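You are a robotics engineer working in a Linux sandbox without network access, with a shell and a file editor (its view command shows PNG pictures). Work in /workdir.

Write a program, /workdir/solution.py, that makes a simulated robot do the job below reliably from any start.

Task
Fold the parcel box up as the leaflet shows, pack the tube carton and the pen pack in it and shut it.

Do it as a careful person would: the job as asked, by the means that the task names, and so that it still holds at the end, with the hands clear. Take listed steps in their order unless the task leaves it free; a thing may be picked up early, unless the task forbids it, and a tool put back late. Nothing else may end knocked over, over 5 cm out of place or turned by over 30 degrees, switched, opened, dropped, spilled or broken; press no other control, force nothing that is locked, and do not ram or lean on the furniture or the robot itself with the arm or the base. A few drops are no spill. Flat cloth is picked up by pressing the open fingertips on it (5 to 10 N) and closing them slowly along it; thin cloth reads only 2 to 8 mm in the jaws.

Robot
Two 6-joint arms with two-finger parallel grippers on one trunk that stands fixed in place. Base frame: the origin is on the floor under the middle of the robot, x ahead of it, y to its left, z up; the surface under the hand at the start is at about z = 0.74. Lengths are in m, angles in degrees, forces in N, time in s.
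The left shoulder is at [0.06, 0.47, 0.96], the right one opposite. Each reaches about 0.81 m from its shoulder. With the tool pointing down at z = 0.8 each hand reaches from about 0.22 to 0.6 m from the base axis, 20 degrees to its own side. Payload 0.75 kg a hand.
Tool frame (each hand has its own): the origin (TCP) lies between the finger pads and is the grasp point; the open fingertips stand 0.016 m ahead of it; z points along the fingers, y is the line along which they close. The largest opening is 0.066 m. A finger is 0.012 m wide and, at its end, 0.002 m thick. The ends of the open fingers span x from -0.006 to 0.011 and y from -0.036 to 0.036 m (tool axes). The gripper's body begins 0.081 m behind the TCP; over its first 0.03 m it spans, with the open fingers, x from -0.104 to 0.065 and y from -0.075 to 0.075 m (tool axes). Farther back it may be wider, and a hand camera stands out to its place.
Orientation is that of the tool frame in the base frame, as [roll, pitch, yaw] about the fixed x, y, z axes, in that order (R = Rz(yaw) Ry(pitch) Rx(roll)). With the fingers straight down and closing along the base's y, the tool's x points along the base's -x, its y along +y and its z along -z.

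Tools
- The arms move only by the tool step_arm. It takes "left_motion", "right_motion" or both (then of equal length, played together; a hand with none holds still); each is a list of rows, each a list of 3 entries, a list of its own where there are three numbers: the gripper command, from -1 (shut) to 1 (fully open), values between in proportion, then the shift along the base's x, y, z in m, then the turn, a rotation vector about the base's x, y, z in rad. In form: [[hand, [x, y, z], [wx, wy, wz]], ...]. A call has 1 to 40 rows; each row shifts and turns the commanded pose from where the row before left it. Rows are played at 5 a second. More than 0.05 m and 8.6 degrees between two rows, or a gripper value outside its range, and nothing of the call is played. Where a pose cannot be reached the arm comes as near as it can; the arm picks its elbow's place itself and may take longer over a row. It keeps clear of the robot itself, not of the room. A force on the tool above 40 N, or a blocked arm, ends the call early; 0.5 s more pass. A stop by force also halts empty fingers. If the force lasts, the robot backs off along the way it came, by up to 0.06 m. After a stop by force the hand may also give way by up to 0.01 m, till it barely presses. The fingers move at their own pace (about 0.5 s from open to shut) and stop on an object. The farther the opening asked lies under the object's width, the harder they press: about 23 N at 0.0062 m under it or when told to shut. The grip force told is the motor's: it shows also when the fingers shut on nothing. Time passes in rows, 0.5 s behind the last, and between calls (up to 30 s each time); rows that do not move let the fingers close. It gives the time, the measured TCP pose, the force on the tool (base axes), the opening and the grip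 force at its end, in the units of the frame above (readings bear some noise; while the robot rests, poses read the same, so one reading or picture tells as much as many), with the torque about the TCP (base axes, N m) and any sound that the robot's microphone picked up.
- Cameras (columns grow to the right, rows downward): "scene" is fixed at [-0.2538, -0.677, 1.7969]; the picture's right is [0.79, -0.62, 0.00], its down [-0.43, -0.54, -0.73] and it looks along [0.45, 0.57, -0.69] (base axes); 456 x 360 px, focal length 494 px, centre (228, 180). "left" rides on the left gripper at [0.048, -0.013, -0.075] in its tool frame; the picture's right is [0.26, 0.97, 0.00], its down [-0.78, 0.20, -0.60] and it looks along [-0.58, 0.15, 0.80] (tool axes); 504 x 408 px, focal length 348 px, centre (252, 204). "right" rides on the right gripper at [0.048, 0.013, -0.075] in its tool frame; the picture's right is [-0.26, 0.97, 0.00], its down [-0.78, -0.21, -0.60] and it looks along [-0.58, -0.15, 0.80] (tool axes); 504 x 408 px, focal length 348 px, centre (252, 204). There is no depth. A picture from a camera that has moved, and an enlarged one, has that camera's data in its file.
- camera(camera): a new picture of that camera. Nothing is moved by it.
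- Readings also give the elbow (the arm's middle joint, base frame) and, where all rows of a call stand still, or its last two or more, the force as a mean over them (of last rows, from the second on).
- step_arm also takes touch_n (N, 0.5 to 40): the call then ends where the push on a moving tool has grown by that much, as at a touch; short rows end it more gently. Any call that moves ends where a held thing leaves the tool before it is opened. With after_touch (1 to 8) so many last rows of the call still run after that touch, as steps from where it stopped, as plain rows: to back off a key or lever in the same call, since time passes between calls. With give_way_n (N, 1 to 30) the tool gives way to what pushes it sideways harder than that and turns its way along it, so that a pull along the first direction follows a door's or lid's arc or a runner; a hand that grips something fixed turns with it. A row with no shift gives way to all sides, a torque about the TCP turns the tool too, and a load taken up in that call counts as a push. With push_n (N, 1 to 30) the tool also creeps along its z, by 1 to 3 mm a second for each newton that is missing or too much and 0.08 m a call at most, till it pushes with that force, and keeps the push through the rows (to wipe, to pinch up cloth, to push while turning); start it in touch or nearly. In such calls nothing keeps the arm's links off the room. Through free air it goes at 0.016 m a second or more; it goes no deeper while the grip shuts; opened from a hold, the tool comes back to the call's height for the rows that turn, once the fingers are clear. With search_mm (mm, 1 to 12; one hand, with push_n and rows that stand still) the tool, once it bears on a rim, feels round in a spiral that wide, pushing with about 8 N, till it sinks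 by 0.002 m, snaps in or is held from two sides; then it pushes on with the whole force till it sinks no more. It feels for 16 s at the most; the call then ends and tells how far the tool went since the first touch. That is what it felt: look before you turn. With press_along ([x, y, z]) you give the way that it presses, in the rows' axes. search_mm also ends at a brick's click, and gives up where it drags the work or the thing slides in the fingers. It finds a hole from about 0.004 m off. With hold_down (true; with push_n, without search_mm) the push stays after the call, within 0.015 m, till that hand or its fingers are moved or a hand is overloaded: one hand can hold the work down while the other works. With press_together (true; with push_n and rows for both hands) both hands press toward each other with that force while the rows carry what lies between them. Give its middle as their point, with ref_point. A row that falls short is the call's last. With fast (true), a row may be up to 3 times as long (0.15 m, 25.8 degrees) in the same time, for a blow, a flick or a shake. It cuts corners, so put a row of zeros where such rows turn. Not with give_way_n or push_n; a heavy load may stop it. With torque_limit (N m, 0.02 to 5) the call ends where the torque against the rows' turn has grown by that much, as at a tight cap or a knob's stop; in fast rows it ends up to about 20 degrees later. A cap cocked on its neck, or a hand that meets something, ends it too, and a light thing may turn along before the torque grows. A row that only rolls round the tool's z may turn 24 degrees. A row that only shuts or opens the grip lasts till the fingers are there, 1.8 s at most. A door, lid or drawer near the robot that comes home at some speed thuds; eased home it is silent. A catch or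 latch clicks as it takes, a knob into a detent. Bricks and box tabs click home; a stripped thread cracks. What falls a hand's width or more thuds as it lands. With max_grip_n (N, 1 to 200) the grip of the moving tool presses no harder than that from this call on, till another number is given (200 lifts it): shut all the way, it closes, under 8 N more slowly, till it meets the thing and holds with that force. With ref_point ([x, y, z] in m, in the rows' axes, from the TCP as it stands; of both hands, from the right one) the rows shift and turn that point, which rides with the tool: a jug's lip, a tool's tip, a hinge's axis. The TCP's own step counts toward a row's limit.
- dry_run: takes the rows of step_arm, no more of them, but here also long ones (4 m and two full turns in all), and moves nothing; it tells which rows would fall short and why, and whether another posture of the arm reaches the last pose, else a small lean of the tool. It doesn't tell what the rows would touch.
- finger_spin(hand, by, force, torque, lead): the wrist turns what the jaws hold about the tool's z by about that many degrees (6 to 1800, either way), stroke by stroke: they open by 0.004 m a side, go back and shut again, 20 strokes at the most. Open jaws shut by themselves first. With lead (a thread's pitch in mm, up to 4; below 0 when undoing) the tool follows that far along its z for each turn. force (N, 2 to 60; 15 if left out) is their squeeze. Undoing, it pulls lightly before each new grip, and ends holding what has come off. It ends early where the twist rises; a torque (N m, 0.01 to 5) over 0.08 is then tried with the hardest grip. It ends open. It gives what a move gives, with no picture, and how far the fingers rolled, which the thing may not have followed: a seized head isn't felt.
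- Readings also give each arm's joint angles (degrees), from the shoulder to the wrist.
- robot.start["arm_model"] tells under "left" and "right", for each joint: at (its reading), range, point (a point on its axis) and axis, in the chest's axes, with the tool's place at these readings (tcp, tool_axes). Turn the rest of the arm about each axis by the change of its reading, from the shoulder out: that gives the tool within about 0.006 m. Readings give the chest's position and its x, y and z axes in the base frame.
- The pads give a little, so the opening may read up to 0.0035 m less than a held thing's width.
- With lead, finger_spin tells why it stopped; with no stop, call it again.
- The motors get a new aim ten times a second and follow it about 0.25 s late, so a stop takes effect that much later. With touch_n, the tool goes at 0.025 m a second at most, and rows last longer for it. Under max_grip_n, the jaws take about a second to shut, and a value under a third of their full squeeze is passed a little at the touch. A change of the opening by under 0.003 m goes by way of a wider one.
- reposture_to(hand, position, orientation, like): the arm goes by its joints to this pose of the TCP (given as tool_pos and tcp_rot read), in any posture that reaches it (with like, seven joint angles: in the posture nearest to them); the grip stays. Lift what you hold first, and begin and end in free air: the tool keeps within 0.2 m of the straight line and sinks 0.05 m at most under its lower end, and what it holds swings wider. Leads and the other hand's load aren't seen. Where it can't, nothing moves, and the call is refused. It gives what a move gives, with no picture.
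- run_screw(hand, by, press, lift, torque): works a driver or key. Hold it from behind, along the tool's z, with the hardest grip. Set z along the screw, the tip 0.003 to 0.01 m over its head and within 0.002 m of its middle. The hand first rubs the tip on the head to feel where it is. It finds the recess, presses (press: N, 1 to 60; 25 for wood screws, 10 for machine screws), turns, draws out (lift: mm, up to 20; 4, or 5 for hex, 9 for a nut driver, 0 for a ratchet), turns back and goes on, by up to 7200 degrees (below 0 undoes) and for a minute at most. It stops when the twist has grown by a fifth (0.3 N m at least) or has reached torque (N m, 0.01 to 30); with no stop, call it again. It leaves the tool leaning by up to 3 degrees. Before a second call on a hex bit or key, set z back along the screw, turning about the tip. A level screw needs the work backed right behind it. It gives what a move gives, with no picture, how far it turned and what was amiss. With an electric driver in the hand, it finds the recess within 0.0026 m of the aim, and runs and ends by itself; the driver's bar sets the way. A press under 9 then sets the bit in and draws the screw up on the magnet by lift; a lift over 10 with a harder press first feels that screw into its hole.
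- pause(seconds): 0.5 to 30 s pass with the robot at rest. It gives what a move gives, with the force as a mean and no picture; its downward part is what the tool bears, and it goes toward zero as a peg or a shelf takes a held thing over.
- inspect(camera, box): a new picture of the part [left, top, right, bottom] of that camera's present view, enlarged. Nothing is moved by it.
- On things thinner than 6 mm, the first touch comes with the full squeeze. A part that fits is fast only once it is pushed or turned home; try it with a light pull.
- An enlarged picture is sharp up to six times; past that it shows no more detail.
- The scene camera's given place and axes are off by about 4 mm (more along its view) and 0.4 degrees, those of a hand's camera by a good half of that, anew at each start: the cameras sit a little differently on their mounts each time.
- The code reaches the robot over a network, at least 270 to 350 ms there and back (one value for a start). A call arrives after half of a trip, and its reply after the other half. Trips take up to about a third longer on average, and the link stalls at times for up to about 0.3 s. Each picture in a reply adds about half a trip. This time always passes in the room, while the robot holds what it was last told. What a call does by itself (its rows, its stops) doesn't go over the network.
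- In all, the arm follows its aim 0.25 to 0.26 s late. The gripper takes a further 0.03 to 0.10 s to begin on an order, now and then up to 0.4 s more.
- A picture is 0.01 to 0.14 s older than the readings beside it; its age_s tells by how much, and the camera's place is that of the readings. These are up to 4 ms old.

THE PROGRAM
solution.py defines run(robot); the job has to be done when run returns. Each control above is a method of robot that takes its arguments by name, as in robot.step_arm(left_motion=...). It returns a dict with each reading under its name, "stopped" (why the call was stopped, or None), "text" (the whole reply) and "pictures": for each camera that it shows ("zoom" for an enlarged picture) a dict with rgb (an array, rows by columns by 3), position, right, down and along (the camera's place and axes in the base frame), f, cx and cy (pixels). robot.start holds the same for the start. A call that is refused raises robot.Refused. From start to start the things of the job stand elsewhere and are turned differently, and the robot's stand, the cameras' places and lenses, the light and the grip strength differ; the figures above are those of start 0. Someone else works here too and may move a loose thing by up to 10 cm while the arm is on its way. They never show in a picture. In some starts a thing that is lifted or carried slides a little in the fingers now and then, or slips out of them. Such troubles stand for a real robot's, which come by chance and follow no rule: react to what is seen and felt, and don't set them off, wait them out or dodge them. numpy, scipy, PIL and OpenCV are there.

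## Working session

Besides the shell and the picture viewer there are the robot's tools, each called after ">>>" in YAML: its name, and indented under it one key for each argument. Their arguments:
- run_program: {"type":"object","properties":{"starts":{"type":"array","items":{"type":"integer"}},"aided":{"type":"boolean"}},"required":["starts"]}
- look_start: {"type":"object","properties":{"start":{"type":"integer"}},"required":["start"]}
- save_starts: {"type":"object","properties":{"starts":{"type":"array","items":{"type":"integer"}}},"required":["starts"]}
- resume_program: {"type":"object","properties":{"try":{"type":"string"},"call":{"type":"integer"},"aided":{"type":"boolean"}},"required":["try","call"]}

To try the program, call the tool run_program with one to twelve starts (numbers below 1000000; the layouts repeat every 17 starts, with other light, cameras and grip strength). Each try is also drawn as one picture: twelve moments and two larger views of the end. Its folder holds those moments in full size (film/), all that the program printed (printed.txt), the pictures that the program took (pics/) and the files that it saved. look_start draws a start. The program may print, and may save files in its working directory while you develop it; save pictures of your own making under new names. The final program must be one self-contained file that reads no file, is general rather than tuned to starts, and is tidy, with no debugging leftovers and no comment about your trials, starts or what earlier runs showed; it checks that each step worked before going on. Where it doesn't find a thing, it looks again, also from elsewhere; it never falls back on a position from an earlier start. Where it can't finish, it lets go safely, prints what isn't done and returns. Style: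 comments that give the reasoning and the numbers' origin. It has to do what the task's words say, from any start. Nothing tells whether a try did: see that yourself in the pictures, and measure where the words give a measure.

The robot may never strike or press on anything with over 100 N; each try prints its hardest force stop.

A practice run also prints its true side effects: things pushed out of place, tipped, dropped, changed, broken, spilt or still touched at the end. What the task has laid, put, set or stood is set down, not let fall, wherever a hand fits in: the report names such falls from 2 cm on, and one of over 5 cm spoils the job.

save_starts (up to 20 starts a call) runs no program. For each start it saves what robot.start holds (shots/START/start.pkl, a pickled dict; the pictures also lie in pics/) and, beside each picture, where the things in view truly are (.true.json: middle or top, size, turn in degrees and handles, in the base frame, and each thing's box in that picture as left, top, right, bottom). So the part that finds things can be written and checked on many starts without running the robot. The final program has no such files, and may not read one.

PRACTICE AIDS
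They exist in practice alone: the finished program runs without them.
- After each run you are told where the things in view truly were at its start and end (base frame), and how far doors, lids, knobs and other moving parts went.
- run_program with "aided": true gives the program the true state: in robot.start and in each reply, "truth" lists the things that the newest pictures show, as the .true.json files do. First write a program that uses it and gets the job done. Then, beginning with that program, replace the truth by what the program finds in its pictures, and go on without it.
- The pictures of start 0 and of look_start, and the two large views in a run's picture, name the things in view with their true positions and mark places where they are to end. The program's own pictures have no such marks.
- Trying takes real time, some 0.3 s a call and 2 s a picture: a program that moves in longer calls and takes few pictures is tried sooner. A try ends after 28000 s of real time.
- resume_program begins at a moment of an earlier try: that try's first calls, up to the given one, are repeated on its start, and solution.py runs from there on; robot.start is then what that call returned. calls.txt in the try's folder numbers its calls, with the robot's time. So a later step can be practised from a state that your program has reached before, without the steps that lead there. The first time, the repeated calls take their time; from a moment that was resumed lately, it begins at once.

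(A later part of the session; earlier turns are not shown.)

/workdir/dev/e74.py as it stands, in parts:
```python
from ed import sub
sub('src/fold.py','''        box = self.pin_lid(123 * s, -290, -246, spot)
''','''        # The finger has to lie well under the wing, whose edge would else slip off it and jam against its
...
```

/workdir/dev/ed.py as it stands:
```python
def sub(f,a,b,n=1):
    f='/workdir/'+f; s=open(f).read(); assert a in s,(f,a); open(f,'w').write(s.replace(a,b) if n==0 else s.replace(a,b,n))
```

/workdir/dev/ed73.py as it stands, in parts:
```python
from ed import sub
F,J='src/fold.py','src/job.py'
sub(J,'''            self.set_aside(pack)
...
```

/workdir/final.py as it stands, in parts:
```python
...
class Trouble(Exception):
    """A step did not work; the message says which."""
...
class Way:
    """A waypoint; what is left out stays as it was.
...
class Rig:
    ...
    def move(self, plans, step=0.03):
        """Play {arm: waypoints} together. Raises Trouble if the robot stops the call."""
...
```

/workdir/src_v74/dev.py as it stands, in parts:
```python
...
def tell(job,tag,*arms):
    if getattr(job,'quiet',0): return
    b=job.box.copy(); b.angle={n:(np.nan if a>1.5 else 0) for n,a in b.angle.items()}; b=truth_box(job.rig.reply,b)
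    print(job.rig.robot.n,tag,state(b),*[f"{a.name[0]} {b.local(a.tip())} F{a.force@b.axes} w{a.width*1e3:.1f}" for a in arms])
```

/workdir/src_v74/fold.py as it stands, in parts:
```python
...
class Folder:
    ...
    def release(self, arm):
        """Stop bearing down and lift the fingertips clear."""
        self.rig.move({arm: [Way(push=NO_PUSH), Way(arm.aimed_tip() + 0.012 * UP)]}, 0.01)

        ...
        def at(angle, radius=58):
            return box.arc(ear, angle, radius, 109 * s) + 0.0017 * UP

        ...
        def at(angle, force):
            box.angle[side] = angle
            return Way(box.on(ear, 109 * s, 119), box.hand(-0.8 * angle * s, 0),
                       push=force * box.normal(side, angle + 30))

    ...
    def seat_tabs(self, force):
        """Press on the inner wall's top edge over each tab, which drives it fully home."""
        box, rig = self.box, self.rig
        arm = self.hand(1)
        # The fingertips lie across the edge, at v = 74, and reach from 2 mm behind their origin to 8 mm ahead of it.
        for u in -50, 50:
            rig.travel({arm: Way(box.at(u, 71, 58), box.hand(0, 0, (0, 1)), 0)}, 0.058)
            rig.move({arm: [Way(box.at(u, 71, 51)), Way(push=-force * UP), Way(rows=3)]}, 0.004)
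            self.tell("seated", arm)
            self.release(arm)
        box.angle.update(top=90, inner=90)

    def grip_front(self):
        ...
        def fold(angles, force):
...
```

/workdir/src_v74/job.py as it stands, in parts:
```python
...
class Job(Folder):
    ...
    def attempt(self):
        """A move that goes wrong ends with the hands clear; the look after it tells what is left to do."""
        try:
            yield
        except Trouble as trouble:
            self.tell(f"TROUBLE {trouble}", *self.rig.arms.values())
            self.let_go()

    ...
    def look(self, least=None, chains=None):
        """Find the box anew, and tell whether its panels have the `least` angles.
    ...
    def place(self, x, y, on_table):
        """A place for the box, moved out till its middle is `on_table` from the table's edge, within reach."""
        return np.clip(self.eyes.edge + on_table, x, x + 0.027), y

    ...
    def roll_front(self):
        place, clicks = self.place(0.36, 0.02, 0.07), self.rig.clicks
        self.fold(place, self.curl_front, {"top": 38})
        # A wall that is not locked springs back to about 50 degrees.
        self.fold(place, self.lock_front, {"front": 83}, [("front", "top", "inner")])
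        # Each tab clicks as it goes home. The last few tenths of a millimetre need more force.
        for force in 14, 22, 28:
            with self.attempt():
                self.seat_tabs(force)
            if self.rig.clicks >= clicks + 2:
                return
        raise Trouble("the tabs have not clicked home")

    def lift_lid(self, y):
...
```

View /workdir/m.png

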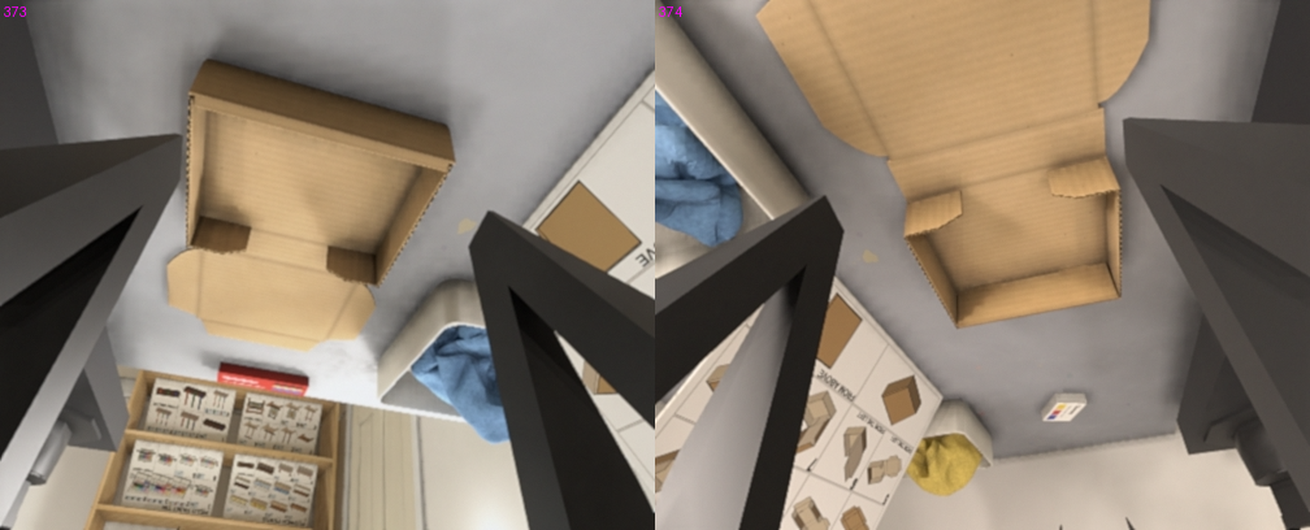

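```bash
cd /workdir/dev; cat > e76.py <<'E'
from ed import sub
sub('src/job.py','''        place, clicks = self.place(0.36, 0.02, 0.07), self.rig.clicks
        self.fold(place, self.curl_front, {"top": 38})
        # A wall that is not locked springs back to about 50 degrees.
        self.fold(place, self.lock_front, {"front": 83}, [("front", "top", "inner")])
        # Each tab clicks as it goes home. The last few tenths of a millimetre need more force.
        for force in 14, 22, 28:
            with self.attempt():
                self.seat_tabs(force)
            if self.rig.clicks >= clicks + 2:
                return
        raise Trouble("the tabs have not clicked home")
''','''        place = self.place(0.36, 0.02, 0.07)
        self.fold(place, self.curl_front, {"top": 38})
        # A wall that is not locked springs back to about 50 degrees.
        standing = {"front": 83}, [("front", "top", "inner")]
        for _ in range(3):
            clicks = self.rig.clicks
            self.fold(place, self.lock_front, *standing)
            # Each tab clicks as it goes home. The last few tenths of a millimetre need more force.
            # Till then only friction holds the wall, and it may spring open again.
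            for force in 14, 22, 28:
                with self.attempt():
                    self.seat_tabs(force)
                if not self.look(*standing):
                    break
                if self.rig.clicks >= clicks + 2:
                    return
        raise Trouble("the tabs have not clicked home")
''')
sub('src/fold.py','''            rig.move({arm: [Way(box.at(u, 71, 51)), Way(push''','''            self.tell("over tab", arm)
            rig.move({arm: [Way(box.at(u, 71, 51)), Way(push''')
sub('src/fold.py','''            self.tell("seated", arm)
            self.release(arm)
''','''            self.tell("seated", arm)
            self.release(arm)
            self.tell("off tab", arm)
''')
E
python3 e76.py; cd ..; ./mk2.sh core box sight calib fold job dev x1; for k in 2041 2042 2043; do echo $k $(awk '$4=="camera"{print $1}' runs/075_start$k/calls.txt | awk 'NR%2==0' | tr '\n' ' ') '| pauses' $(awk '$4=="pause"{print $1}' runs/075_start$k/calls.txt | tr '\n' ' '); done; sed -n '/def lock_front/,/def claw/p' src/fold.py; cd dev; timeout 500 python3 t.py "[(0.40,0.05,90,0.25,0,0,0)]" q 2>&1 | tail -5
```

```text
2041 3 6 9 13 16 19 22 27 31 40 53 68 72 82 112 123 132 167 178 197 216 237 275 294 315 327 331 339 370 378 400 414 418 426 440 446 466 472 492 519 523 | pauses 106 160 185 191 204 211 321 364 514
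2042 3 6 9 13 16 19 22 27 31 36 51 65 69 80 90 100 130 142 152 187 199 220 242 266 306 327 349 361 370 398 407 420 423 432 454 468 472 481 495 503 522 531 551 584 588 | pauses 124 180 206 214 228 236 355 392 579
2043 3 6 9 13 16 19 22 27 31 39 55 72 81 85 88 91 95 98 101 104 109 113 118 153 165 199 210 229 251 272 309 327 350 363 371 399 407 434 449 456 472 477 502 508 532 568 572 | pauses 148 193 218 224 238 246 358 394 564
    def lock_front(self):
        """Roll the front wall over the ears between two fingers, and push its tabs into their slots."""
        box, rig = self.box, self.rig
        arm, holder = self.hand(1), self.hand(-1)
        out = box.along(0, 1, 0)

        def hooked(front, roll, radius=28):
            """Where the inner fingertip meets the inner wall, and the way that it pushes. Roll is top plus inner."""
            box.angle["front"], box.angle["top"] = front, min(roll - 5, 95)
            inner = roll - box.angle["top"]
            return box.arc("inner", inner, radius, 0), box.normal("inner", inner)

        def claw(front, roll, lean, radius, squeeze=0.0):
0.4 0.05 90 0.25 0 0 0
```

>>> run_program:
  starts: [2040,2042,2057,2074,2091,2060,2047,2048,2049,2050,2051,2072]
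  aided: true

```text
start 2040: the program ran to its end; ended at 1640 s after 659 calls; force stops 0; side effects: none; picture: runs/076_start2040/film.png
truly, at the start (base frame, m): parcel box middle [0.346, 0.224, 0.741], turned -174.0 degrees; tube carton middle [0.379, 0.504, 0.749], turned 63.0 degrees; parcel box inside top [0.347, 0.222, 0.743], turned -174.0 degrees; pen pack middle [0.402, -0.307, 0.749], turned -64.0 degrees; parcel box right lid wing middle [0.264, 0.008, 0.741], turned to 0.0 degrees (shut 90.0, open 0.0); parcel box lid middle [0.367, 0.022, 0.741], turned to 0.0 degrees (shut 90.0, open 0.0); parcel box lid flap middle [0.377, -0.072, 0.741], turned to 0.0 degrees (shut 90.0, open 0.0); parcel box right back ear middle [0.244, 0.109, 0.741], turned to 0.0 degrees (shut 90.0, open 0.0); parcel box back wall middle [0.357, 0.12, 0.741], turned to -0.0 degrees (shut 90.0, open 0.0); parcel box inner wall middle [0.33, 0.379, 0.741], turned to 0.0 degrees (shut 90.0, open 0.0); parcel box wall top middle [0.333, 0.354, 0.741], turned to -0.0 degrees (shut 90.0, open 0.0); parcel box left front ear middle [0.449, 0.342, 0.741], turned to -0.0 degrees (shut 90.0, open 0.0); parcel box front wall middle [0.336, 0.328, 0.741], turned to -0.0 degrees (shut 90.0, open 0.0); parcel box left lid wing middle [0.471, 0.03, 0.741], turned to 0.0 degrees (shut 90.0, open 0.0); parcel box left back ear middle [0.47, 0.133, 0.741], turned to 0.0 degrees (shut 90.0, open 0.0); parcel box right side middle [0.233, 0.212, 0.741], turned to 0.0 degrees (shut 90.0, open 0.0)
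truly, at the end (base frame, m): parcel box middle [0.405, 0.027, 0.741], turned -179.0 degrees; parcel box inside top [0.405, 0.026, 0.743], turned -179.0 degrees; yellow painting shirt middle [0.64, 0.531, 0.778], its own corners (two of the hem, then the upper outer ends) [[0.662, 0.561, 0.745], [0.652, 0.503, 0.745], [0.672, 0.436, 0.745], [0.596, 0.581, 0.745]], the middle of its top edge [0.635, 0.496, 0.804], 17% lying open
truly, parts that move: parcel box right lid wing turns from 90 (shut) to 0 (open) degrees: 0 at the start, 0 to 162.6 on the way, 96.6 at the end; parcel box lid turns from 90 (shut) to 0 (open) degrees: 0 at the start, -0.3 to 93.9 on the way, 93.9 at the end; parcel box lid flap turns from 90 (shut) to 0 (open) degrees: 0 at the start, 0 to 131 on the way, 85.7 at the end; parcel box right back ear turns from 90 (shut) to 0 (open) degrees: 0 at the start, -17.1 to 151 on the way, 89.4 at the end; parcel box back wall turns from 90 (shut) to 0 (open) degrees: -0 at the start, -0.2 to 90.6 on the way, 87.3 at the end; parcel box inner wall turns from 90 (shut) to 0 (open) degrees: 0 at the start, -0.1 to 108.6 on the way, 94.3 at the end; parcel box wall top turns from 90 (shut) to 0 (open) degrees: -0 at the start, -0 to 100.7 on the way, 84.7 at the end; parcel box left front ear turns from 90 (shut) to 0 (open) degrees: -0 at the start, -54.9 to 143.3 on the way, 89.6 at the end
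ALL DONE | END FW=89 WT=85 IW=94 BW=87 LID=94 FL=86 FS=89 FFE=90 FBE=89 FaW=97 NS=90 NFE=90 NBE=89 NW=97 @0.405,0.027,91

start 2042: the program ran to its end; ended at 1487 s after 561 calls; force stops 0; side effects: none; picture: runs/076_start2042/film.png
truly, at the start (base frame, m): parcel box middle [0.446, 0.064, 0.741], turned 171.0 degrees; tube carton middle [0.328, 0.384, 0.749], turned -169.0 degrees; parcel box inside top [0.446, 0.063, 0.743], turned 171.0 degrees; pen pack middle [0.369, -0.331, 0.749], turned 126.0 degrees; parcel box right lid wing middle [0.313, -0.124, 0.741], turned to 0.0 degrees (shut 90.0, open 0.0); parcel box lid middle [0.416, -0.137, 0.741], turned to 0.0 degrees (shut 90.0, open 0.0); parcel box back wall middle [0.431, -0.039, 0.741], turned to -0.0 degrees (shut 90.0, open 0.0); parcel box lid flap middle [0.402, -0.23, 0.741], turned to 0.0 degrees (shut 90.0, open 0.0); parcel box right front ear middle [0.349, 0.187, 0.741], turned to -0.0 degrees (shut 90.0, open 0.0); parcel box left lid wing middle [0.519, -0.155, 0.741], turned to 0.0 degrees (shut 90.0, open 0.0); parcel box left back ear middle [0.544, -0.055, 0.741], turned to 0.0 degrees (shut 90.0, open 0.0); parcel box inner wall middle [0.469, 0.218, 0.741], turned to 0.0 degrees (shut 90.0, open 0.0); parcel box wall top middle [0.466, 0.193, 0.741], turned to -0.0 degrees (shut 90.0, open 0.0); parcel box front wall middle [0.462, 0.168, 0.741], turned to -0.0 degrees (shut 90.0, open 0.0); parcel box left side middle [0.559, 0.047, 0.741], turned to 0.0 degrees (shut 90.0, open 0.0); parcel box left front ear middle [0.575, 0.153, 0.741], turned to -0.0 degrees (shut 90.0, open 0.0)
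truly, at the end (base frame, m): parcel box middle [0.398, 0.034, 0.741], turned -179.0 degrees; parcel box inside top [0.398, 0.032, 0.743], turned -179.0 degrees
truly, parts that move: parcel box right lid wing turns from 90 (shut) to 0 (open) degrees: 0 at the start, 0 to 162 on the way, 95.5 at the end; parcel box lid turns from 90 (shut) to 0 (open) degrees: 0 at the start, -0.4 to 94.4 on the way, 94.2 at the end; parcel box back wall turns from 90 (shut) to 0 (open) degrees: -0 at the start, -1.1 to 90.6 on the way, 87.3 at the end; parcel box lid flap turns from 90 (shut) to 0 (open) degrees: 0 at the start, 0 to 135.5 on the way, 85.4 at the end; parcel box right front ear turns from 90 (shut) to 0 (open) degrees: -0 at the start, -37.6 to 144 on the way, 89.6 at the end; parcel box left lid wing turns from 90 (shut) to 0 (open) degrees: 0 at the start, 0 to 172 on the way, 100.9 at the end; parcel box left back ear turns from 90 (shut) to 0 (open) degrees: 0 at the start, -10.1 to 149.7 on the way, 89.4 at the end; parcel box inner wall turns from 90 (shut) to 0 (open) degrees: 0 at the start, -0.6 to 105.8 on the way, 90.5 at the end
ALL DONE | END FW=89 WT=89 IW=90 BW=87 LID=94 FL=85 FS=90 FFE=90 FBE=89 FaW=101 NS=90 NFE=90 NBE=89 NW=96 @0.398,0.034,91

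start 2057: the program ran to its end; ended at 253 s after 115 calls; force stops 0; side effects: none; picture: runs/076_start2057/film.png
truly, at the start (base frame, m): parcel box middle [0.346, 0.224, 0.741], turned -174.0 degrees; tube carton middle [0.379, 0.504, 0.749], turned 63.0 degrees; parcel box inside top [0.347, 0.222, 0.743], turned -174.0 degrees; pen pack middle [0.402, -0.307, 0.749], turned -64.0 degrees; parcel box right lid wing middle [0.264, 0.008, 0.741], turned to 0.0 degrees (shut 90.0, open 0.0); parcel box lid middle [0.367, 0.022, 0.741], turned to 0.0 degrees (shut 90.0, open 0.0); parcel box right back ear middle [0.244, 0.109, 0.741], turned to 0.0 degrees (shut 90.0, open 0.0); parcel box lid flap middle [0.377, -0.072, 0.741], turned to 0.0 degrees (shut 90.0, open 0.0); parcel box back wall middle [0.357, 0.12, 0.741], turned to -0.0 degrees (shut 90.0, open 0.0); parcel box inner wall middle [0.33, 0.379, 0.741], turned to 0.0 degrees (shut 90.0, open 0.0); parcel box wall top middle [0.333, 0.354, 0.741], turned to -0.0 degrees (shut 90.0, open 0.0); parcel box front wall middle [0.336, 0.328, 0.741], turned to -0.0 degrees (shut 90.0, open 0.0); parcel box left lid wing middle [0.471, 0.03, 0.741], turned to 0.0 degrees (shut 90.0, open 0.0); parcel box left front ear middle [0.449, 0.342, 0.741], turned to -0.0 degrees (shut 90.0, open 0.0); parcel box right side middle [0.233, 0.212, 0.741], turned to 0.0 degrees (shut 90.0, open 0.0); parcel box right front ear middle [0.222, 0.318, 0.741], turned to -0.0 degrees (shut 90.0, open 0.0)
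truly, at the end (base frame, m): parcel box middle [0.413, 0.058, 0.741], turned 180.0 degrees; tube carton middle [0.379, 0.504, 0.749], turned 63.0 degrees; parcel box inside top [0.413, 0.056, 0.743], turned 180.0 degrees; pen pack middle [0.396, -0.393, 0.749], turned 180.0 degrees; parcel box lid flap middle [0.411, -0.24, 0.742], turned to 0.3 degrees (shut 90.0, open 0.0); parcel box right lid wing middle [0.308, -0.148, 0.742], turned to 0.3 degrees (shut 90.0, open 0.0); parcel box inner wall middle [0.414, 0.214, 0.742], turned to 0.0 degrees (shut 90.0, open 0.0); parcel box right front ear middle [0.3, 0.165, 0.742], turned to 0.0 degrees (shut 90.0, open 0.0); parcel box wall top middle [0.414, 0.188, 0.742], turned to 0.0 degrees (shut 90.0, open 0.0); parcel box lid middle [0.412, -0.145, 0.741], turned to 0.0 degrees (shut 90.0, open 0.0); yellow painting shirt middle [0.64, 0.531, 0.778], its own corners (two of the hem, then the upper outer ends) [[0.662, 0.561, 0.745], [0.652, 0.503, 0.745], [0.672, 0.436, 0.745], [0.596, 0.581, 0.745]], the middle of its top edge [0.635, 0.496, 0.804], 17% lying open; parcel box front wall middle [0.414, 0.162, 0.742], turned to 0.0 degrees (shut 90.0, open 0.0)
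truly, parts that move: parcel box right lid wing turns from 90 (shut) to 0 (open) degrees: 0 at the start, 0 to 0.3 on the way, 0.3 at the end; parcel box lid turns from 90 (shut) to 0 (open) degrees: 0 at the start, 0 to 0 on the way, 0 at the end; parcel box right back ear turns from 90 (shut) to 0 (open) degrees: 0 at the start, 0 to 0.2 on the way, 0.2 at the end; parcel box lid flap turns from 90 (shut) to 0 (open) degrees: 0 at the start, 0 to 0.3 on the way, 0.3 at the end; parcel box back wall turns from 90 (shut) to 0 (open) degrees: -0 at the start, -0 to -0 on the way, -0 at the end; parcel box inner wall turns from 90 (shut) to 0 (open) degrees: 0 at the start, 0 to 0 on the way, 0 at the end; parcel box wall top turns from 90 (shut) to 0 (open) degrees: -0 at the start, -0 to -0 on the way, 0 at the end; parcel box front wall turns from 90 (shut) to 0 (open) degrees: -0 at the start, -0 to -0 on the way, 0 at the end
FAILED in finding the things: the flat blank is not in sight | END  @0.413,0.058,90

start 2074: the program ran to its end; ended at 1532 s after 609 calls; force stops 0; side effects: none; picture: runs/076_start2074/film.png
truly, at the start (base frame, m): parcel box middle [0.346, 0.224, 0.741], turned -174.0 degrees; tube carton middle [0.379, 0.504, 0.749], turned 63.0 degrees; parcel box inside top [0.347, 0.222, 0.743], turned -174.0 degrees; pen pack middle [0.402, -0.307, 0.749], turned -64.0 degrees; parcel box inner wall middle [0.33, 0.379, 0.741], turned to 0.0 degrees (shut 90.0, open 0.0); parcel box wall top middle [0.333, 0.354, 0.741], turned to -0.0 degrees (shut 90.0, open 0.0); parcel box front wall middle [0.336, 0.328, 0.741], turned to -0.0 degrees (shut 90.0, open 0.0); parcel box left front ear middle [0.449, 0.342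, 0.741], turned to -0.0 degrees (shut 90.0, open 0.0); parcel box right lid wing middle [0.264, 0.008, 0.741], turned to 0.0 degrees (shut 90.0, open 0.0); parcel box lid middle [0.367, 0.022, 0.741], turned to 0.0 degrees (shut 90.0, open 0.0); parcel box lid flap middle [0.377, -0.072, 0.741], turned to 0.0 degrees (shut 90.0, open 0.0); parcel box right back ear middle [0.244, 0.109, 0.741], turned to 0.0 degrees (shut 90.0, open 0.0); parcel box back wall middle [0.357, 0.12, 0.741], turned to -0.0 degrees (shut 90.0, open 0.0); parcel box left lid wing middle [0.471, 0.03, 0.741], turned to 0.0 degrees (shut 90.0, open 0.0); parcel box left side middle [0.46, 0.236, 0.741], turned to 0.0 degrees (shut 90.0, open 0.0); yellow painting shirt middle [0.64, 0.531, 0.778], its own corners (two of the hem, then the upper outer ends) [[0.662, 0.561, 0.745], [0.652, 0.503, 0.745], [0.672, 0.436, 0.745], [0.596, 0.581, 0.745]], the middle of its top edge [0.635, 0.496, 0.804], 17% lying open
truly, at the end (base frame, m): parcel box middle [0.406, 0.029, 0.741], turned 179.0 degrees; parcel box inside top [0.406, 0.028, 0.743], turned 179.0 degrees; yellow painting shirt middle [0.64, 0.531, 0.778], its own corners (two of the hem, then the upper outer ends) [[0.662, 0.561, 0.745], [0.652, 0.503, 0.745], [0.672, 0.436, 0.745], [0.596, 0.581, 0.745]], the middle of its top edge [0.635, 0.496, 0.804], 17% lying open
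truly, parts that move: parcel box inner wall turns from 90 (shut) to 0 (open) degrees: 0 at the start, -2.8 to 105 on the way, 91.9 at the end; parcel box wall top turns from 90 (shut) to 0 (open) degrees: -0 at the start, -0 to 106.7 on the way, 87.1 at the end; parcel box front wall turns from 90 (shut) to 0 (open) degrees: -0 at the start, -0.1 to 90.9 on the way, 89.4 at the end; parcel box left front ear turns from 90 (shut) to 0 (open) degrees: -0 at the start, -49.6 to 144.2 on the way, 89.6 at the end; parcel box right lid wing turns from 90 (shut) to 0 (open) degrees: 0 at the start, 0 to 157.9 on the way, 92.8 at the end; parcel box lid turns from 90 (shut) to 0 (open) degrees: 0 at the start, -0.4 to 93.8 on the way, 93.8 at the end; parcel box lid flap turns from 90 (shut) to 0 (open) degrees: 0 at the start, 0 to 133.5 on the way, 85.8 at the end; parcel box right back ear turns from 90 (shut) to 0 (open) degrees: 0 at the start, -31.5 to 151 on the way, 89.5 at the end
ALL DONE | END FW=89 WT=87 IW=92 BW=87 LID=94 FL=86 FS=90 FFE=90 FBE=89 FaW=97 NS=90 NFE=90 NBE=90 NW=93 @0.406,0.029,89

start 2091: the program ran to its end; ended at 1555 s after 599 calls; force stops 0; side effects: none; picture: runs/076_start2091/film.png
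truly, at the start (base frame, m): parcel box middle [0.346, 0.224, 0.741], turned -174.0 degrees; tube carton middle [0.379, 0.504, 0.749], turned 63.0 degrees; parcel box inside top [0.347, 0.222, 0.743], turned -174.0 degrees; pen pack middle [0.402, -0.307, 0.749], turned -64.0 degrees; parcel box inner wall middle [0.33, 0.379, 0.741], turned to 0.0 degrees (shut 90.0, open 0.0); parcel box wall top middle [0.333, 0.354, 0.741], turned to -0.0 degrees (shut 90.0, open 0.0); parcel box front wall middle [0.336, 0.328, 0.741], turned to -0.0 degrees (shut 90.0, open 0.0); parcel box left front ear middle [0.449, 0.342, 0.741], turned to -0.0 degrees (shut 90.0, open 0.0); parcel box right lid wing middle [0.264, 0.008, 0.741], turned to 0.0 degrees (shut 90.0, open 0.0); parcel box lid middle [0.367, 0.022, 0.741], turned to 0.0 degrees (shut 90.0, open 0.0); parcel box right front ear middle [0.222, 0.318, 0.741], turned to -0.0 degrees (shut 90.0, open 0.0); parcel box lid flap middle [0.377, -0.072, 0.741], turned to 0.0 degrees (shut 90.0, open 0.0); parcel box right back ear middle [0.244, 0.109, 0.741], turned to 0.0 degrees (shut 90.0, open 0.0); parcel box back wall middle [0.357, 0.12, 0.741], turned to -0.0 degrees (shut 90.0, open 0.0); parcel box left side middle [0.46, 0.236, 0.741], turned to 0.0 degrees (shut 90.0, open 0.0); parcel box right side middle [0.233, 0.212, 0.741], turned to 0.0 degrees (shut 90.0, open 0.0)
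truly, at the end (base frame, m): parcel box middle [0.41, 0.033, 0.741], turned -180.0 degrees; parcel box inside top [0.41, 0.031, 0.743], turned -180.0 degrees; yellow painting shirt middle [0.64, 0.531, 0.778], its own corners (two of the hem, then the upper outer ends) [[0.662, 0.561, 0.745], [0.652, 0.503, 0.745], [0.672, 0.436, 0.745], [0.596, 0.581, 0.745]], the middle of its top edge [0.635, 0.496, 0.804], 17% lying open
truly, parts that move: parcel box inner wall turns from 90 (shut) to 0 (open) degrees: 0 at the start, -0.1 to 101.2 on the way, 91.4 at the end; parcel box wall top turns from 90 (shut) to 0 (open) degrees: -0 at the start, -0 to 100.5 on the way, 87.7 at the end; parcel box front wall turns from 90 (shut) to 0 (open) degrees: -0 at the start, -0.1 to 90.9 on the way, 89.4 at the end; parcel box left front ear turns from 90 (shut) to 0 (open) degrees: -0 at the start, -51 to 142.2 on the way, 89.6 at the end; parcel box right lid wing turns from 90 (shut) to 0 (open) degrees: 0 at the start, 0 to 157.5 on the way, 92.6 at the end; parcel box lid turns from 90 (shut) to 0 (open) degrees: 0 at the start, -0.4 to 94.3 on the way, 94.3 at the end; parcel box right front ear turns from 90 (shut) to 0 (open) degrees: -0 at the start, -36.1 to 144.5 on the way, 89.6 at the end; parcel box lid flap turns from 90 (shut) to 0 (open) degrees: 0 at the start, 0 to 130.6 on the way, 85.4 at the end
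ALL DONE | END FW=89 WT=88 IW=91 BW=87 LID=94 FL=85 FS=89 FFE=90 FBE=90 FaW=99 NS=90 NFE=90 NBE=90 NW=93 @0.410,0.033,90

start 2060: the program ran to its end; ended at 1480 s after 562 calls; force stops 0; side effects: none; picture: runs/076_start2060/film.png
truly, at the start (base frame, m): parcel box middle [0.365, 0.232, 0.741], turned 174.0 degrees; tube carton middle [0.404, 0.493, 0.749], turned 114.0 degrees; parcel box inside top [0.365, 0.23, 0.743], turned 174.0 degrees; pen pack middle [0.37, -0.177, 0.749], turned 34.0 degrees; parcel box right lid wing middle [0.239, 0.038, 0.741], turned to 0.0 degrees (shut 90.0, open 0.0); parcel box lid middle [0.343, 0.03, 0.741], turned to 0.0 degrees (shut 90.0, open 0.0); parcel box back wall middle [0.353, 0.128, 0.741], turned to -0.0 degrees (shut 90.0, open 0.0); parcel box lid flap middle [0.333, -0.064, 0.741], turned to 0.0 degrees (shut 90.0, open 0.0); parcel box left lid wing middle [0.446, 0.015, 0.741], turned to 0.0 degrees (shut 90.0, open 0.0); parcel box inner wall middle [0.381, 0.386, 0.741], turned to 0.0 degrees (shut 90.0, open 0.0); parcel box wall top middle [0.379, 0.361, 0.741], turned to -0.0 degrees (shut 90.0, open 0.0); parcel box right front ear middle [0.263, 0.35, 0.741], turned to -0.0 degrees (shut 90.0, open 0.0); parcel box front wall middle [0.376, 0.335, 0.741], turned to -0.0 degrees (shut 90.0, open 0.0); parcel box left back ear middle [0.467, 0.116, 0.741], turned to 0.0 degrees (shut 90.0, open 0.0); parcel box right side middle [0.251, 0.244, 0.741], turned to 0.0 degrees (shut 90.0, open 0.0); parcel box left front ear middle [0.49, 0.326, 0.741], turned to -0.0 degrees (shut 90.0, open 0.0)
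truly, at the end (base frame, m): parcel box inside top [0.394, 0.034, 0.743], turned 178.0 degrees
truly, parts that move: parcel box right lid wing turns from 90 (shut) to 0 (open) degrees: 0 at the start, 0 to 166 on the way, 98.4 at the end; parcel box lid turns from 90 (shut) to 0 (open) degrees: 0 at the start, -0.4 to 93.6 on the way, 93.6 at the end; parcel box back wall turns from 90 (shut) to 0 (open) degrees: -0 at the start, -1.3 to 90.6 on the way, 88.4 at the end; parcel box lid flap turns from 90 (shut) to 0 (open) degrees: 0 at the start, 0 to 126.3 on the way, 86.2 at the end; parcel box left lid wing turns from 90 (shut) to 0 (open) degrees: 0 at the start, 0 to 164.9 on the way, 94.4 at the end; parcel box inner wall turns from 90 (shut) to 0 (open) degrees: 0 at the start, 0 to 108.1 on the way, 93.6 at the end; parcel box wall top turns from 90 (shut) to 0 (open) degrees: -0 at the start, -0 to 100.2 on the way, 85.4 at the end; parcel box right front ear turns from 90 (shut) to 0 (open) degrees: -0 at the start, -32.6 to 143.7 on the way, 89.6 at the end
ALL DONE | END FW=89 WT=85 IW=94 BW=88 LID=94 FL=86 FS=90 FFE=90 FBE=91 FaW=94 NS=90 NFE=90 NBE=90 NW=98 @0.394,0.036,88

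start 2047: the program ran to its end; ended at 1489 s after 588 calls; force stops 0; side effects: none; picture: runs/076_start2047/film.png
truly, at the start (base frame, m): parcel box middle [0.325, 0.046, 0.741], turned -158.0 degrees; tube carton middle [0.34, 0.37, 0.749], turned -16.0 degrees; parcel box inside top [0.325, 0.045, 0.743], turned -158.0 degrees; pen pack middle [0.425, -0.402, 0.749], turned 73.0 degrees; parcel box front wall middle [0.286, 0.143, 0.741], turned to -0.0 degrees (shut 90.0, open 0.0); parcel box wall top middle [0.277, 0.167, 0.741], turned to -0.0 degrees (shut 90.0, open 0.0); parcel box inner wall middle [0.267, 0.191, 0.741], turned to 0.0 degrees (shut 90.0, open 0.0); parcel box left front ear middle [0.391, 0.188, 0.741], turned to -0.0 degrees (shut 90.0, open 0.0); parcel box right back ear middle [0.257, -0.092, 0.741], turned to 0.0 degrees (shut 90.0, open 0.0); parcel box back wall middle [0.363, -0.05, 0.741], turned to -0.0 degrees (shut 90.0, open 0.0); parcel box right side middle [0.219, 0.004, 0.741], turned to 0.0 degrees (shut 90.0, open 0.0); parcel box right front ear middle [0.179, 0.104, 0.741], turned to -0.0 degrees (shut 90.0, open 0.0); parcel box right lid wing middle [0.304, -0.184, 0.741], turned to 0.0 degrees (shut 90.0, open 0.0); parcel box left side middle [0.431, 0.089, 0.741], turned to 0.0 degrees (shut 90.0, open 0.0); parcel box lid middle [0.4, -0.142, 0.741], turned to 0.0 degrees (shut 90.0, open 0.0); parcel box left back ear middle [0.469, -0.008, 0.741], turned to 0.0 degrees (shut 90.0, open 0.0)
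truly, at the end (base frame, m): parcel box inside top [0.382, 0.036, 0.743], turned -179.0 degrees
truly, parts that move: parcel box front wall turns from 90 (shut) to 0 (open) degrees: -0 at the start, -0.1 to 90.8 on the way, 89.4 at the end; parcel box wall top turns from 90 (shut) to 0 (open) degrees: -0 at the start, -0 to 100.7 on the way, 86.1 at the end; parcel box inner wall turns from 90 (shut) to 0 (open) degrees: 0 at the start, -0.1 to 108.6 on the way, 93 at the end; parcel box left front ear turns from 90 (shut) to 0 (open) degrees: -0 at the start, -48.7 to 143.3 on the way, 89.6 at the end; parcel box right back ear turns from 90 (shut) to 0 (open) degrees: 0 at the start, -27.9 to 150.7 on the way, 89.4 at the end; parcel box back wall turns from 90 (shut) to 0 (open) degrees: -0 at the start, -0.7 to 90.6 on the way, 87.4 at the end; parcel box right side turns from 90 (shut) to 0 (open) degrees: 0 at the start, 0 to 146.6 on the way, 89.7 at the end; parcel box right front ear turns from 90 (shut) to 0 (open) degrees: -0 at the start, -34.4 to 143.3 on the way, 89.6 at the end
ALL DONE | END FW=89 WT=86 IW=93 BW=87 LID=95 FL=85 FS=89 FFE=90 FBE=89 FaW=97 NS=90 NFE=90 NBE=89 NW=92 @0.382,0.037,91

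start 2048: the program ran to its end; ended at 1506 s after 581 calls; force stops 0; side effects: none; picture: runs/076_start2048/film.png
truly, at the start (base frame, m): parcel box middle [0.444, 0.202, 0.741], turned 162.0 degrees; tube carton middle [0.5, 0.485, 0.749], turned 7.0 degrees; parcel box inside top [0.443, 0.201, 0.743], turned 162.0 degrees; pen pack middle [0.39, -0.206, 0.749], turned 81.0 degrees; parcel box right lid wing middle [0.28, 0.039, 0.741], turned to 0.0 degrees (shut 90.0, open 0.0); parcel box lid flap middle [0.35, -0.08, 0.741], turned to 0.0 degrees (shut 90.0, open 0.0); parcel box lid middle [0.38, 0.009, 0.741], turned to 0.0 degrees (shut 90.0, open 0.0); parcel box right back ear middle [0.303, 0.14, 0.741], turned to 0.0 degrees (shut 90.0, open 0.0); parcel box back wall middle [0.411, 0.103, 0.741], turned to -0.0 degrees (shut 90.0, open 0.0); parcel box right front ear middle [0.369, 0.339, 0.741], turned to -0.0 degrees (shut 90.0, open 0.0); parcel box left lid wing middle [0.478, -0.026, 0.741], turned to 0.0 degrees (shut 90.0, open 0.0); parcel box right side middle [0.335, 0.238, 0.741], turned to 0.0 degrees (shut 90.0, open 0.0); parcel box wall top middle [0.485, 0.326, 0.741], turned to -0.0 degrees (shut 90.0, open 0.0); parcel box inner wall middle [0.493, 0.35, 0.741], turned to 0.0 degrees (shut 90.0, open 0.0); parcel box front wall middle [0.477, 0.301, 0.741], turned to -0.0 degrees (shut 90.0, open 0.0); parcel box left back ear middle [0.519, 0.068, 0.741], turned to 0.0 degrees (shut 90.0, open 0.0)
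truly, at the end (base frame, m): parcel box middle [0.391, 0.039, 0.741], turned -180.0 degrees; parcel box inside top [0.391, 0.037, 0.743], turned -180.0 degrees
truly, parts that move: parcel box right lid wing turns from 90 (shut) to 0 (open) degrees: 0 at the start, 0 to 160.7 on the way, 94.9 at the end; parcel box lid flap turns from 90 (shut) to 0 (open) degrees: 0 at the start, 0 to 134.3 on the way, 85.6 at the end; parcel box lid turns from 90 (shut) to 0 (open) degrees: 0 at the start, -0.4 to 94 on the way, 94 at the end; parcel box right back ear turns from 90 (shut) to 0 (open) degrees: 0 at the start, -30.2 to 151.4 on the way, 89.4 at the end; parcel box back wall turns from 90 (shut) to 0 (open) degrees: -0 at the start, -1.3 to 90.6 on the way, 87.3 at the end; parcel box right front ear turns from 90 (shut) to 0 (open) degrees: -0 at the start, -35.2 to 144.6 on the way, 89.6 at the end; parcel box left lid wing turns from 90 (shut) to 0 (open) degrees: 0 at the start, 0 to 166.8 on the way, 95.9 at the end; parcel box right side turns from 90 (shut) to 0 (open) degrees: 0 at the start, 0 to 147.2 on the way, 90.1 at the end
ALL DONE | END FW=89 WT=88 IW=91 BW=87 LID=94 FL=86 FS=90 FFE=90 FBE=89 FaW=96 NS=90 NFE=90 NBE=89 NW=95 @0.391,0.039,90

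start 2049: the program ran to its end; ended at 1426 s after 556 calls; force stops 0; side effects: none; picture: runs/076_start2049/film.png
truly, at the start (base frame, m): parcel box middle [0.454, 0.127, 0.741], turned 170.0 degrees; tube carton middle [0.544, 0.4, 0.749], turned -158.0 degrees; pen pack middle [0.544, -0.263, 0.749], turned -7.0 degrees; parcel box right front ear middle [0.359, 0.251, 0.741], turned to -0.0 degrees (shut 90.0, open 0.0); parcel box right side middle [0.341, 0.146, 0.741], turned to 0.0 degrees (shut 90.0, open 0.0); parcel box front wall middle [0.471, 0.23, 0.741], turned to -0.0 degrees (shut 90.0, open 0.0); parcel box wall top middle [0.476, 0.255, 0.741], turned to -0.0 degrees (shut 90.0, open 0.0); parcel box inner wall middle [0.48, 0.28, 0.741], turned to 0.0 degrees (shut 90.0, open 0.0); parcel box right back ear middle [0.324, 0.044, 0.741], turned to 0.0 degrees (shut 90.0, open 0.0); parcel box back wall middle [0.436, 0.024, 0.741], turned to -0.0 degrees (shut 90.0, open 0.0); parcel box right lid wing middle [0.316, -0.059, 0.741], turned to 0.0 degrees (shut 90.0, open 0.0); parcel box left front ear middle [0.584, 0.213, 0.741], turned to -0.0 degrees (shut 90.0, open 0.0); parcel box left side middle [0.566, 0.108, 0.741], turned to 0.0 degrees (shut 90.0, open 0.0); parcel box lid middle [0.42, -0.074, 0.741], turned to -0.0 degrees (shut 90.0, open 0.0); parcel box lid flap middle [0.404, -0.167, 0.741], turned to 0.0 degrees (shut 90.0, open 0.0); parcel box left back ear middle [0.549, 0.005, 0.741], turned to 0.0 degrees (shut 90.0, open 0.0)
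truly, at the end (base frame, m): parcel box middle [0.418, 0.029, 0.741], turned -180.0 degrees; parcel box inside top [0.418, 0.027, 0.743], turned -180.0 degrees
truly, parts that move: parcel box right front ear turns from 90 (shut) to 0 (open) degrees: -0 at the start, -33.5 to 143.7 on the way, 89.6 at the end; parcel box right side turns from 90 (shut) to 0 (open) degrees: 0 at the start, 0 to 144.8 on the way, 90.4 at the end; parcel box front wall turns from 90 (shut) to 0 (open) degrees: -0 at the start, -0.1 to 90.2 on the way, 89.4 at the end; parcel box wall top turns from 90 (shut) to 0 (open) degrees: -0 at the start, -0 to 102.8 on the way, 86.8 at the end; parcel box inner wall turns from 90 (shut) to 0 (open) degrees: 0 at the start, 0 to 108.5 on the way, 92.3 at the end; parcel box right back ear turns from 90 (shut) to 0 (open) degrees: 0 at the start, -24.4 to 151.1 on the way, 89.7 at the end; parcel box back wall turns from 90 (shut) to 0 (open) degrees: -0 at the start, -1.2 to 90.6 on the way, 87.3 at the end; parcel box right lid wing turns from 90 (shut) to 0 (open) degrees: 0 at the start, 0 to 156.5 on the way, 91.9 at the end
ALL DONE | END FW=89 WT=87 IW=92 BW=87 LID=94 FL=86 FS=90 FFE=90 FBE=89 FaW=97 NS=90 NFE=90 NBE=90 NW=92 @0.418,0.029,90

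start 2050: the program ran to its end; ended at 1629 s after 644 calls; force stops 0; side effects: none; picture: runs/076_start2050/film.png
truly, at the start (base frame, m): parcel box middle [0.289, 0.129, 0.741], turned 178.0 degrees; tube carton middle [0.357, 0.44, 0.749], turned -118.0 degrees; parcel box inside top [0.289, 0.128, 0.743], turned 178.0 degrees; pen pack middle [0.376, -0.247, 0.749], turned 85.0 degrees; parcel box left lid wing middle [0.385, -0.081, 0.741], turned to 0.0 degrees (shut 90.0, open 0.0); parcel box lid middle [0.281, -0.074, 0.741], turned to 0.0 degrees (shut 90.0, open 0.0); parcel box left back ear middle [0.399, 0.021, 0.741], turned to 0.0 degrees (shut 90.0, open 0.0); parcel box back wall middle [0.285, 0.025, 0.741], turned to -0.0 degrees (shut 90.0, open 0.0); parcel box lid flap middle [0.278, -0.168, 0.741], turned to 0.0 degrees (shut 90.0, open 0.0); parcel box left side middle [0.403, 0.125, 0.741], turned to 0.0 degrees (shut 90.0, open 0.0); parcel box right lid wing middle [0.177, -0.073, 0.741], turned to 0.0 degrees (shut 90.0, open 0.0); parcel box wall top middle [0.294, 0.259, 0.741], turned to -0.0 degrees (shut 90.0, open 0.0); parcel box front wall middle [0.293, 0.234, 0.741], turned to -0.0 degrees (shut 90.0, open 0.0); parcel box inner wall middle [0.295, 0.285, 0.741], turned to 0.0 degrees (shut 90.0, open 0.0); parcel box left front ear middle [0.407, 0.232, 0.741], turned to -0.0 degrees (shut 90.0, open 0.0); parcel box right side middle [0.175, 0.134, 0.741], turned to 0.0 degrees (shut 90.0, open 0.0)
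truly, at the end (base frame, m): parcel box middle [0.392, 0.037, 0.741], turned -180.0 degrees; parcel box inside top [0.392, 0.036, 0.743], turned -180.0 degrees
truly, parts that move: parcel box left lid wing turns from 90 (shut) to 0 (open) degrees: 0 at the start, 0 to 165 on the way, 95.3 at the end; parcel box lid turns from 90 (shut) to 0 (open) degrees: 0 at the start, -1.4 to 94.1 on the way, 94.1 at the end; parcel box left back ear turns from 90 (shut) to 0 (open) degrees: 0 at the start, -10.9 to 151.5 on the way, 89.9 at the end; parcel box back wall turns from 90 (shut) to 0 (open) degrees: -0 at the start, -3 to 90.6 on the way, 87.6 at the end; parcel box lid flap turns from 90 (shut) to 0 (open) degrees: 0 at the start, 0 to 129 on the way, 85.6 at the end; parcel box left side turns from 90 (shut) to 0 (open) degrees: 0 at the start, 0 to 137.9 on the way, 89.5 at the end; parcel box right lid wing turns from 90 (shut) to 0 (open) degrees: 0 at the start, 0 to 157.7 on the way, 92.5 at the end; parcel box wall top turns from 90 (shut) to 0 (open) degrees: -0 at the start, -0 to 105.5 on the way, 79.3 at the end
ALL DONE | END FW=90 WT=79 IW=100 BW=88 LID=94 FL=86 FS=90 FFE=90 FBE=90 FaW=95 NS=90 NFE=90 NBE=89 NW=92 @0.392,0.037,90

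start 2051: the program ran to its end; ended at 1679 s after 685 calls; force stops 1, the hardest at 46 N; side effects: none; picture: runs/076_start2051/film.png
truly, at the start (base frame, m): parcel box middle [0.365, 0.142, 0.741], turned 148.0 degrees; tube carton middle [0.39, 0.402, 0.749], turned -131.0 degrees; parcel box inside top [0.364, 0.14, 0.743], turned 148.0 degrees; pen pack middle [0.394, -0.266, 0.749], turned -24.0 degrees; parcel box inner wall middle [0.447, 0.274, 0.741], turned to 0.0 degrees (shut 90.0, open 0.0); parcel box wall top middle [0.434, 0.252, 0.741], turned to -0.0 degrees (shut 90.0, open 0.0); parcel box front wall middle [0.42, 0.23, 0.741], turned to -0.0 degrees (shut 90.0, open 0.0); parcel box right front ear middle [0.325, 0.293, 0.741], turned to -0.0 degrees (shut 90.0, open 0.0); parcel box lid middle [0.258, -0.031, 0.741], turned to -0.0 degrees (shut 90.0, open 0.0); parcel box left lid wing middle [0.345, -0.088, 0.741], turned to 0.0 degrees (shut 90.0, open 0.0); parcel box left front ear middle [0.518, 0.172, 0.741], turned to -0.0 degrees (shut 90.0, open 0.0); parcel box back wall middle [0.31, 0.053, 0.741], turned to -0.0 degrees (shut 90.0, open 0.0); parcel box lid flap middle [0.208, -0.111, 0.741], turned to 0.0 degrees (shut 90.0, open 0.0); parcel box right side middle [0.268, 0.202, 0.741], turned to 0.0 degrees (shut 90.0, open 0.0); parcel box left back ear middle [0.407, -0.006, 0.741], turned to 0.0 degrees (shut 90.0, open 0.0); yellow painting shirt middle [0.69, 0.431, 0.778], its own corners (two of the hem, then the upper outer ends) [[0.712, 0.461, 0.745], [0.702, 0.403, 0.745], [0.722, 0.336, 0.745], [0.646, 0.481, 0.745]], the middle of its top edge [0.685, 0.396, 0.804], 17% lying open
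truly, at the end (base frame, m): parcel box middle [0.391, 0.039, 0.741], turned -179.0 degrees; parcel box inside top [0.391, 0.037, 0.743], turned -179.0 degrees
truly, parts that move: parcel box inner wall turns from 90 (shut) to 0 (open) degrees: 0 at the start, 0 to 108.1 on the way, 92.2 at the end; parcel box wall top turns from 90 (shut) to 0 (open) degrees: -0 at the start, -0 to 102.3 on the way, 86.8 at the end; parcel box front wall turns from 90 (shut) to 0 (open) degrees: -0 at the start, -0.2 to 90.5 on the way, 89.4 at the end; parcel box right front ear turns from 90 (shut) to 0 (open) degrees: -0 at the start, -33 to 143.2 on the way, 89.6 at the end; parcel box lid turns from 90 (shut) to 0 (open) degrees: -0 at the start, -0.4 to 93.9 on the way, 93.9 at the end; parcel box left lid wing turns from 90 (shut) to 0 (open) degrees: 0 at the start, 0 to 168 on the way, 97 at the end; parcel box left front ear turns from 90 (shut) to 0 (open) degrees: -0 at the start, -50.9 to 140.6 on the way, 89.6 at the end; parcel box back wall turns from 90 (shut) to 0 (open) degrees: -0 at the start, -1.2 to 90.6 on the way, 87.3 at the end
ALL DONE | END FW=89 WT=87 IW=92 BW=87 LID=94 FL=86 FS=90 FFE=90 FBE=89 FaW=97 NS=90 NFE=90 NBE=89 NW=93 @0.391,0.039,91

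start 2072: the program ran to its end; ended at 1519 s after 588 calls; force stops 0; side effects: none; picture: runs/076_start2072/film.png
truly, at the start (base frame, m): parcel box middle [0.41, -0.076, 0.741], turned 30.0 degrees; tube carton middle [0.329, 0.355, 0.749], turned -30.0 degrees; parcel box inside top [0.409, -0.075, 0.743], turned 30.0 degrees; pen pack middle [0.338, -0.344, 0.749], turned -99.0 degrees; parcel box back wall middle [0.357, 0.013, 0.741], turned to -0.0 degrees (shut 90.0, open 0.0); parcel box lid middle [0.307, 0.099, 0.741], turned to 0.0 degrees (shut 90.0, open 0.0); parcel box right lid wing middle [0.395, 0.154, 0.741], turned to 0.0 degrees (shut 90.0, open 0.0); parcel box right back ear middle [0.455, 0.071, 0.741], turned to 0.0 degrees (shut 90.0, open 0.0); parcel box left front ear middle [0.365, -0.226, 0.741], turned to -0.0 degrees (shut 90.0, open 0.0); parcel box left lid wing middle [0.215, 0.049, 0.741], turned to 0.0 degrees (shut 90.0, open 0.0); parcel box left back ear middle [0.259, -0.045, 0.741], turned to 0.0 degrees (shut 90.0, open 0.0); parcel box left side middle [0.311, -0.134, 0.741], turned to 0.0 degrees (shut 90.0, open 0.0); parcel box lid flap middle [0.259, 0.18, 0.741], turned to 0.0 degrees (shut 90.0, open 0.0); parcel box front wall middle [0.462, -0.166, 0.741], turned to -0.0 degrees (shut 90.0, open 0.0); parcel box wall top middle [0.476, -0.189, 0.741], turned to -0.0 degrees (shut 90.0, open 0.0); parcel box inner wall middle [0.488, -0.211, 0.741], turned to 0.0 degrees (shut 90.0, open 0.0)
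truly, at the end (base frame, m): parcel box inside top [0.387, -0.032, 0.743], turned -1.0 degrees; parcel box wall top middle [0.385, -0.112, 0.787], turned to 87.0 degrees (shut 90.0, open 0.0); parcel box inner wall middle [0.385, -0.109, 0.765], turned to 92.1 degrees (shut 90.0, open 0.0)
truly, parts that move: parcel box back wall turns from 90 (shut) to 0 (open) degrees: -0 at the start, -1.3 to 90.6 on the way, 87.3 at the end; parcel box lid turns from 90 (shut) to 0 (open) degrees: 0 at the start, -0.4 to 93.4 on the way, 93.4 at the end; parcel box right lid wing turns from 90 (shut) to 0 (open) degrees: 0 at the start, 0 to 165.4 on the way, 96.4 at the end; parcel box right back ear turns from 90 (shut) to 0 (open) degrees: 0 at the start, -11.3 to 149.9 on the way, 89.4 at the end; parcel box left front ear turns from 90 (shut) to 0 (open) degrees: -0 at the start, -33.3 to 143.9 on the way, 89.6 at the end; parcel box left lid wing turns from 90 (shut) to 0 (open) degrees: 0 at the start, 0 to 157.6 on the way, 92.7 at the end; parcel box left back ear turns from 90 (shut) to 0 (open) degrees: 0 at the start, -22.1 to 150.9 on the way, 89.5 at the end; parcel box left side turns from 90 (shut) to 0 (open) degrees: 0 at the start, 0 to 144 on the way, 89.5 at the end
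ALL DONE | END FW=89 WT=87 IW=92 BW=87 LID=93 FL=86 FS=89 FFE=90 FBE=89 FaW=96 NS=90 NFE=90 NBE=90 NW=93 @0.387,-0.034,-91
```

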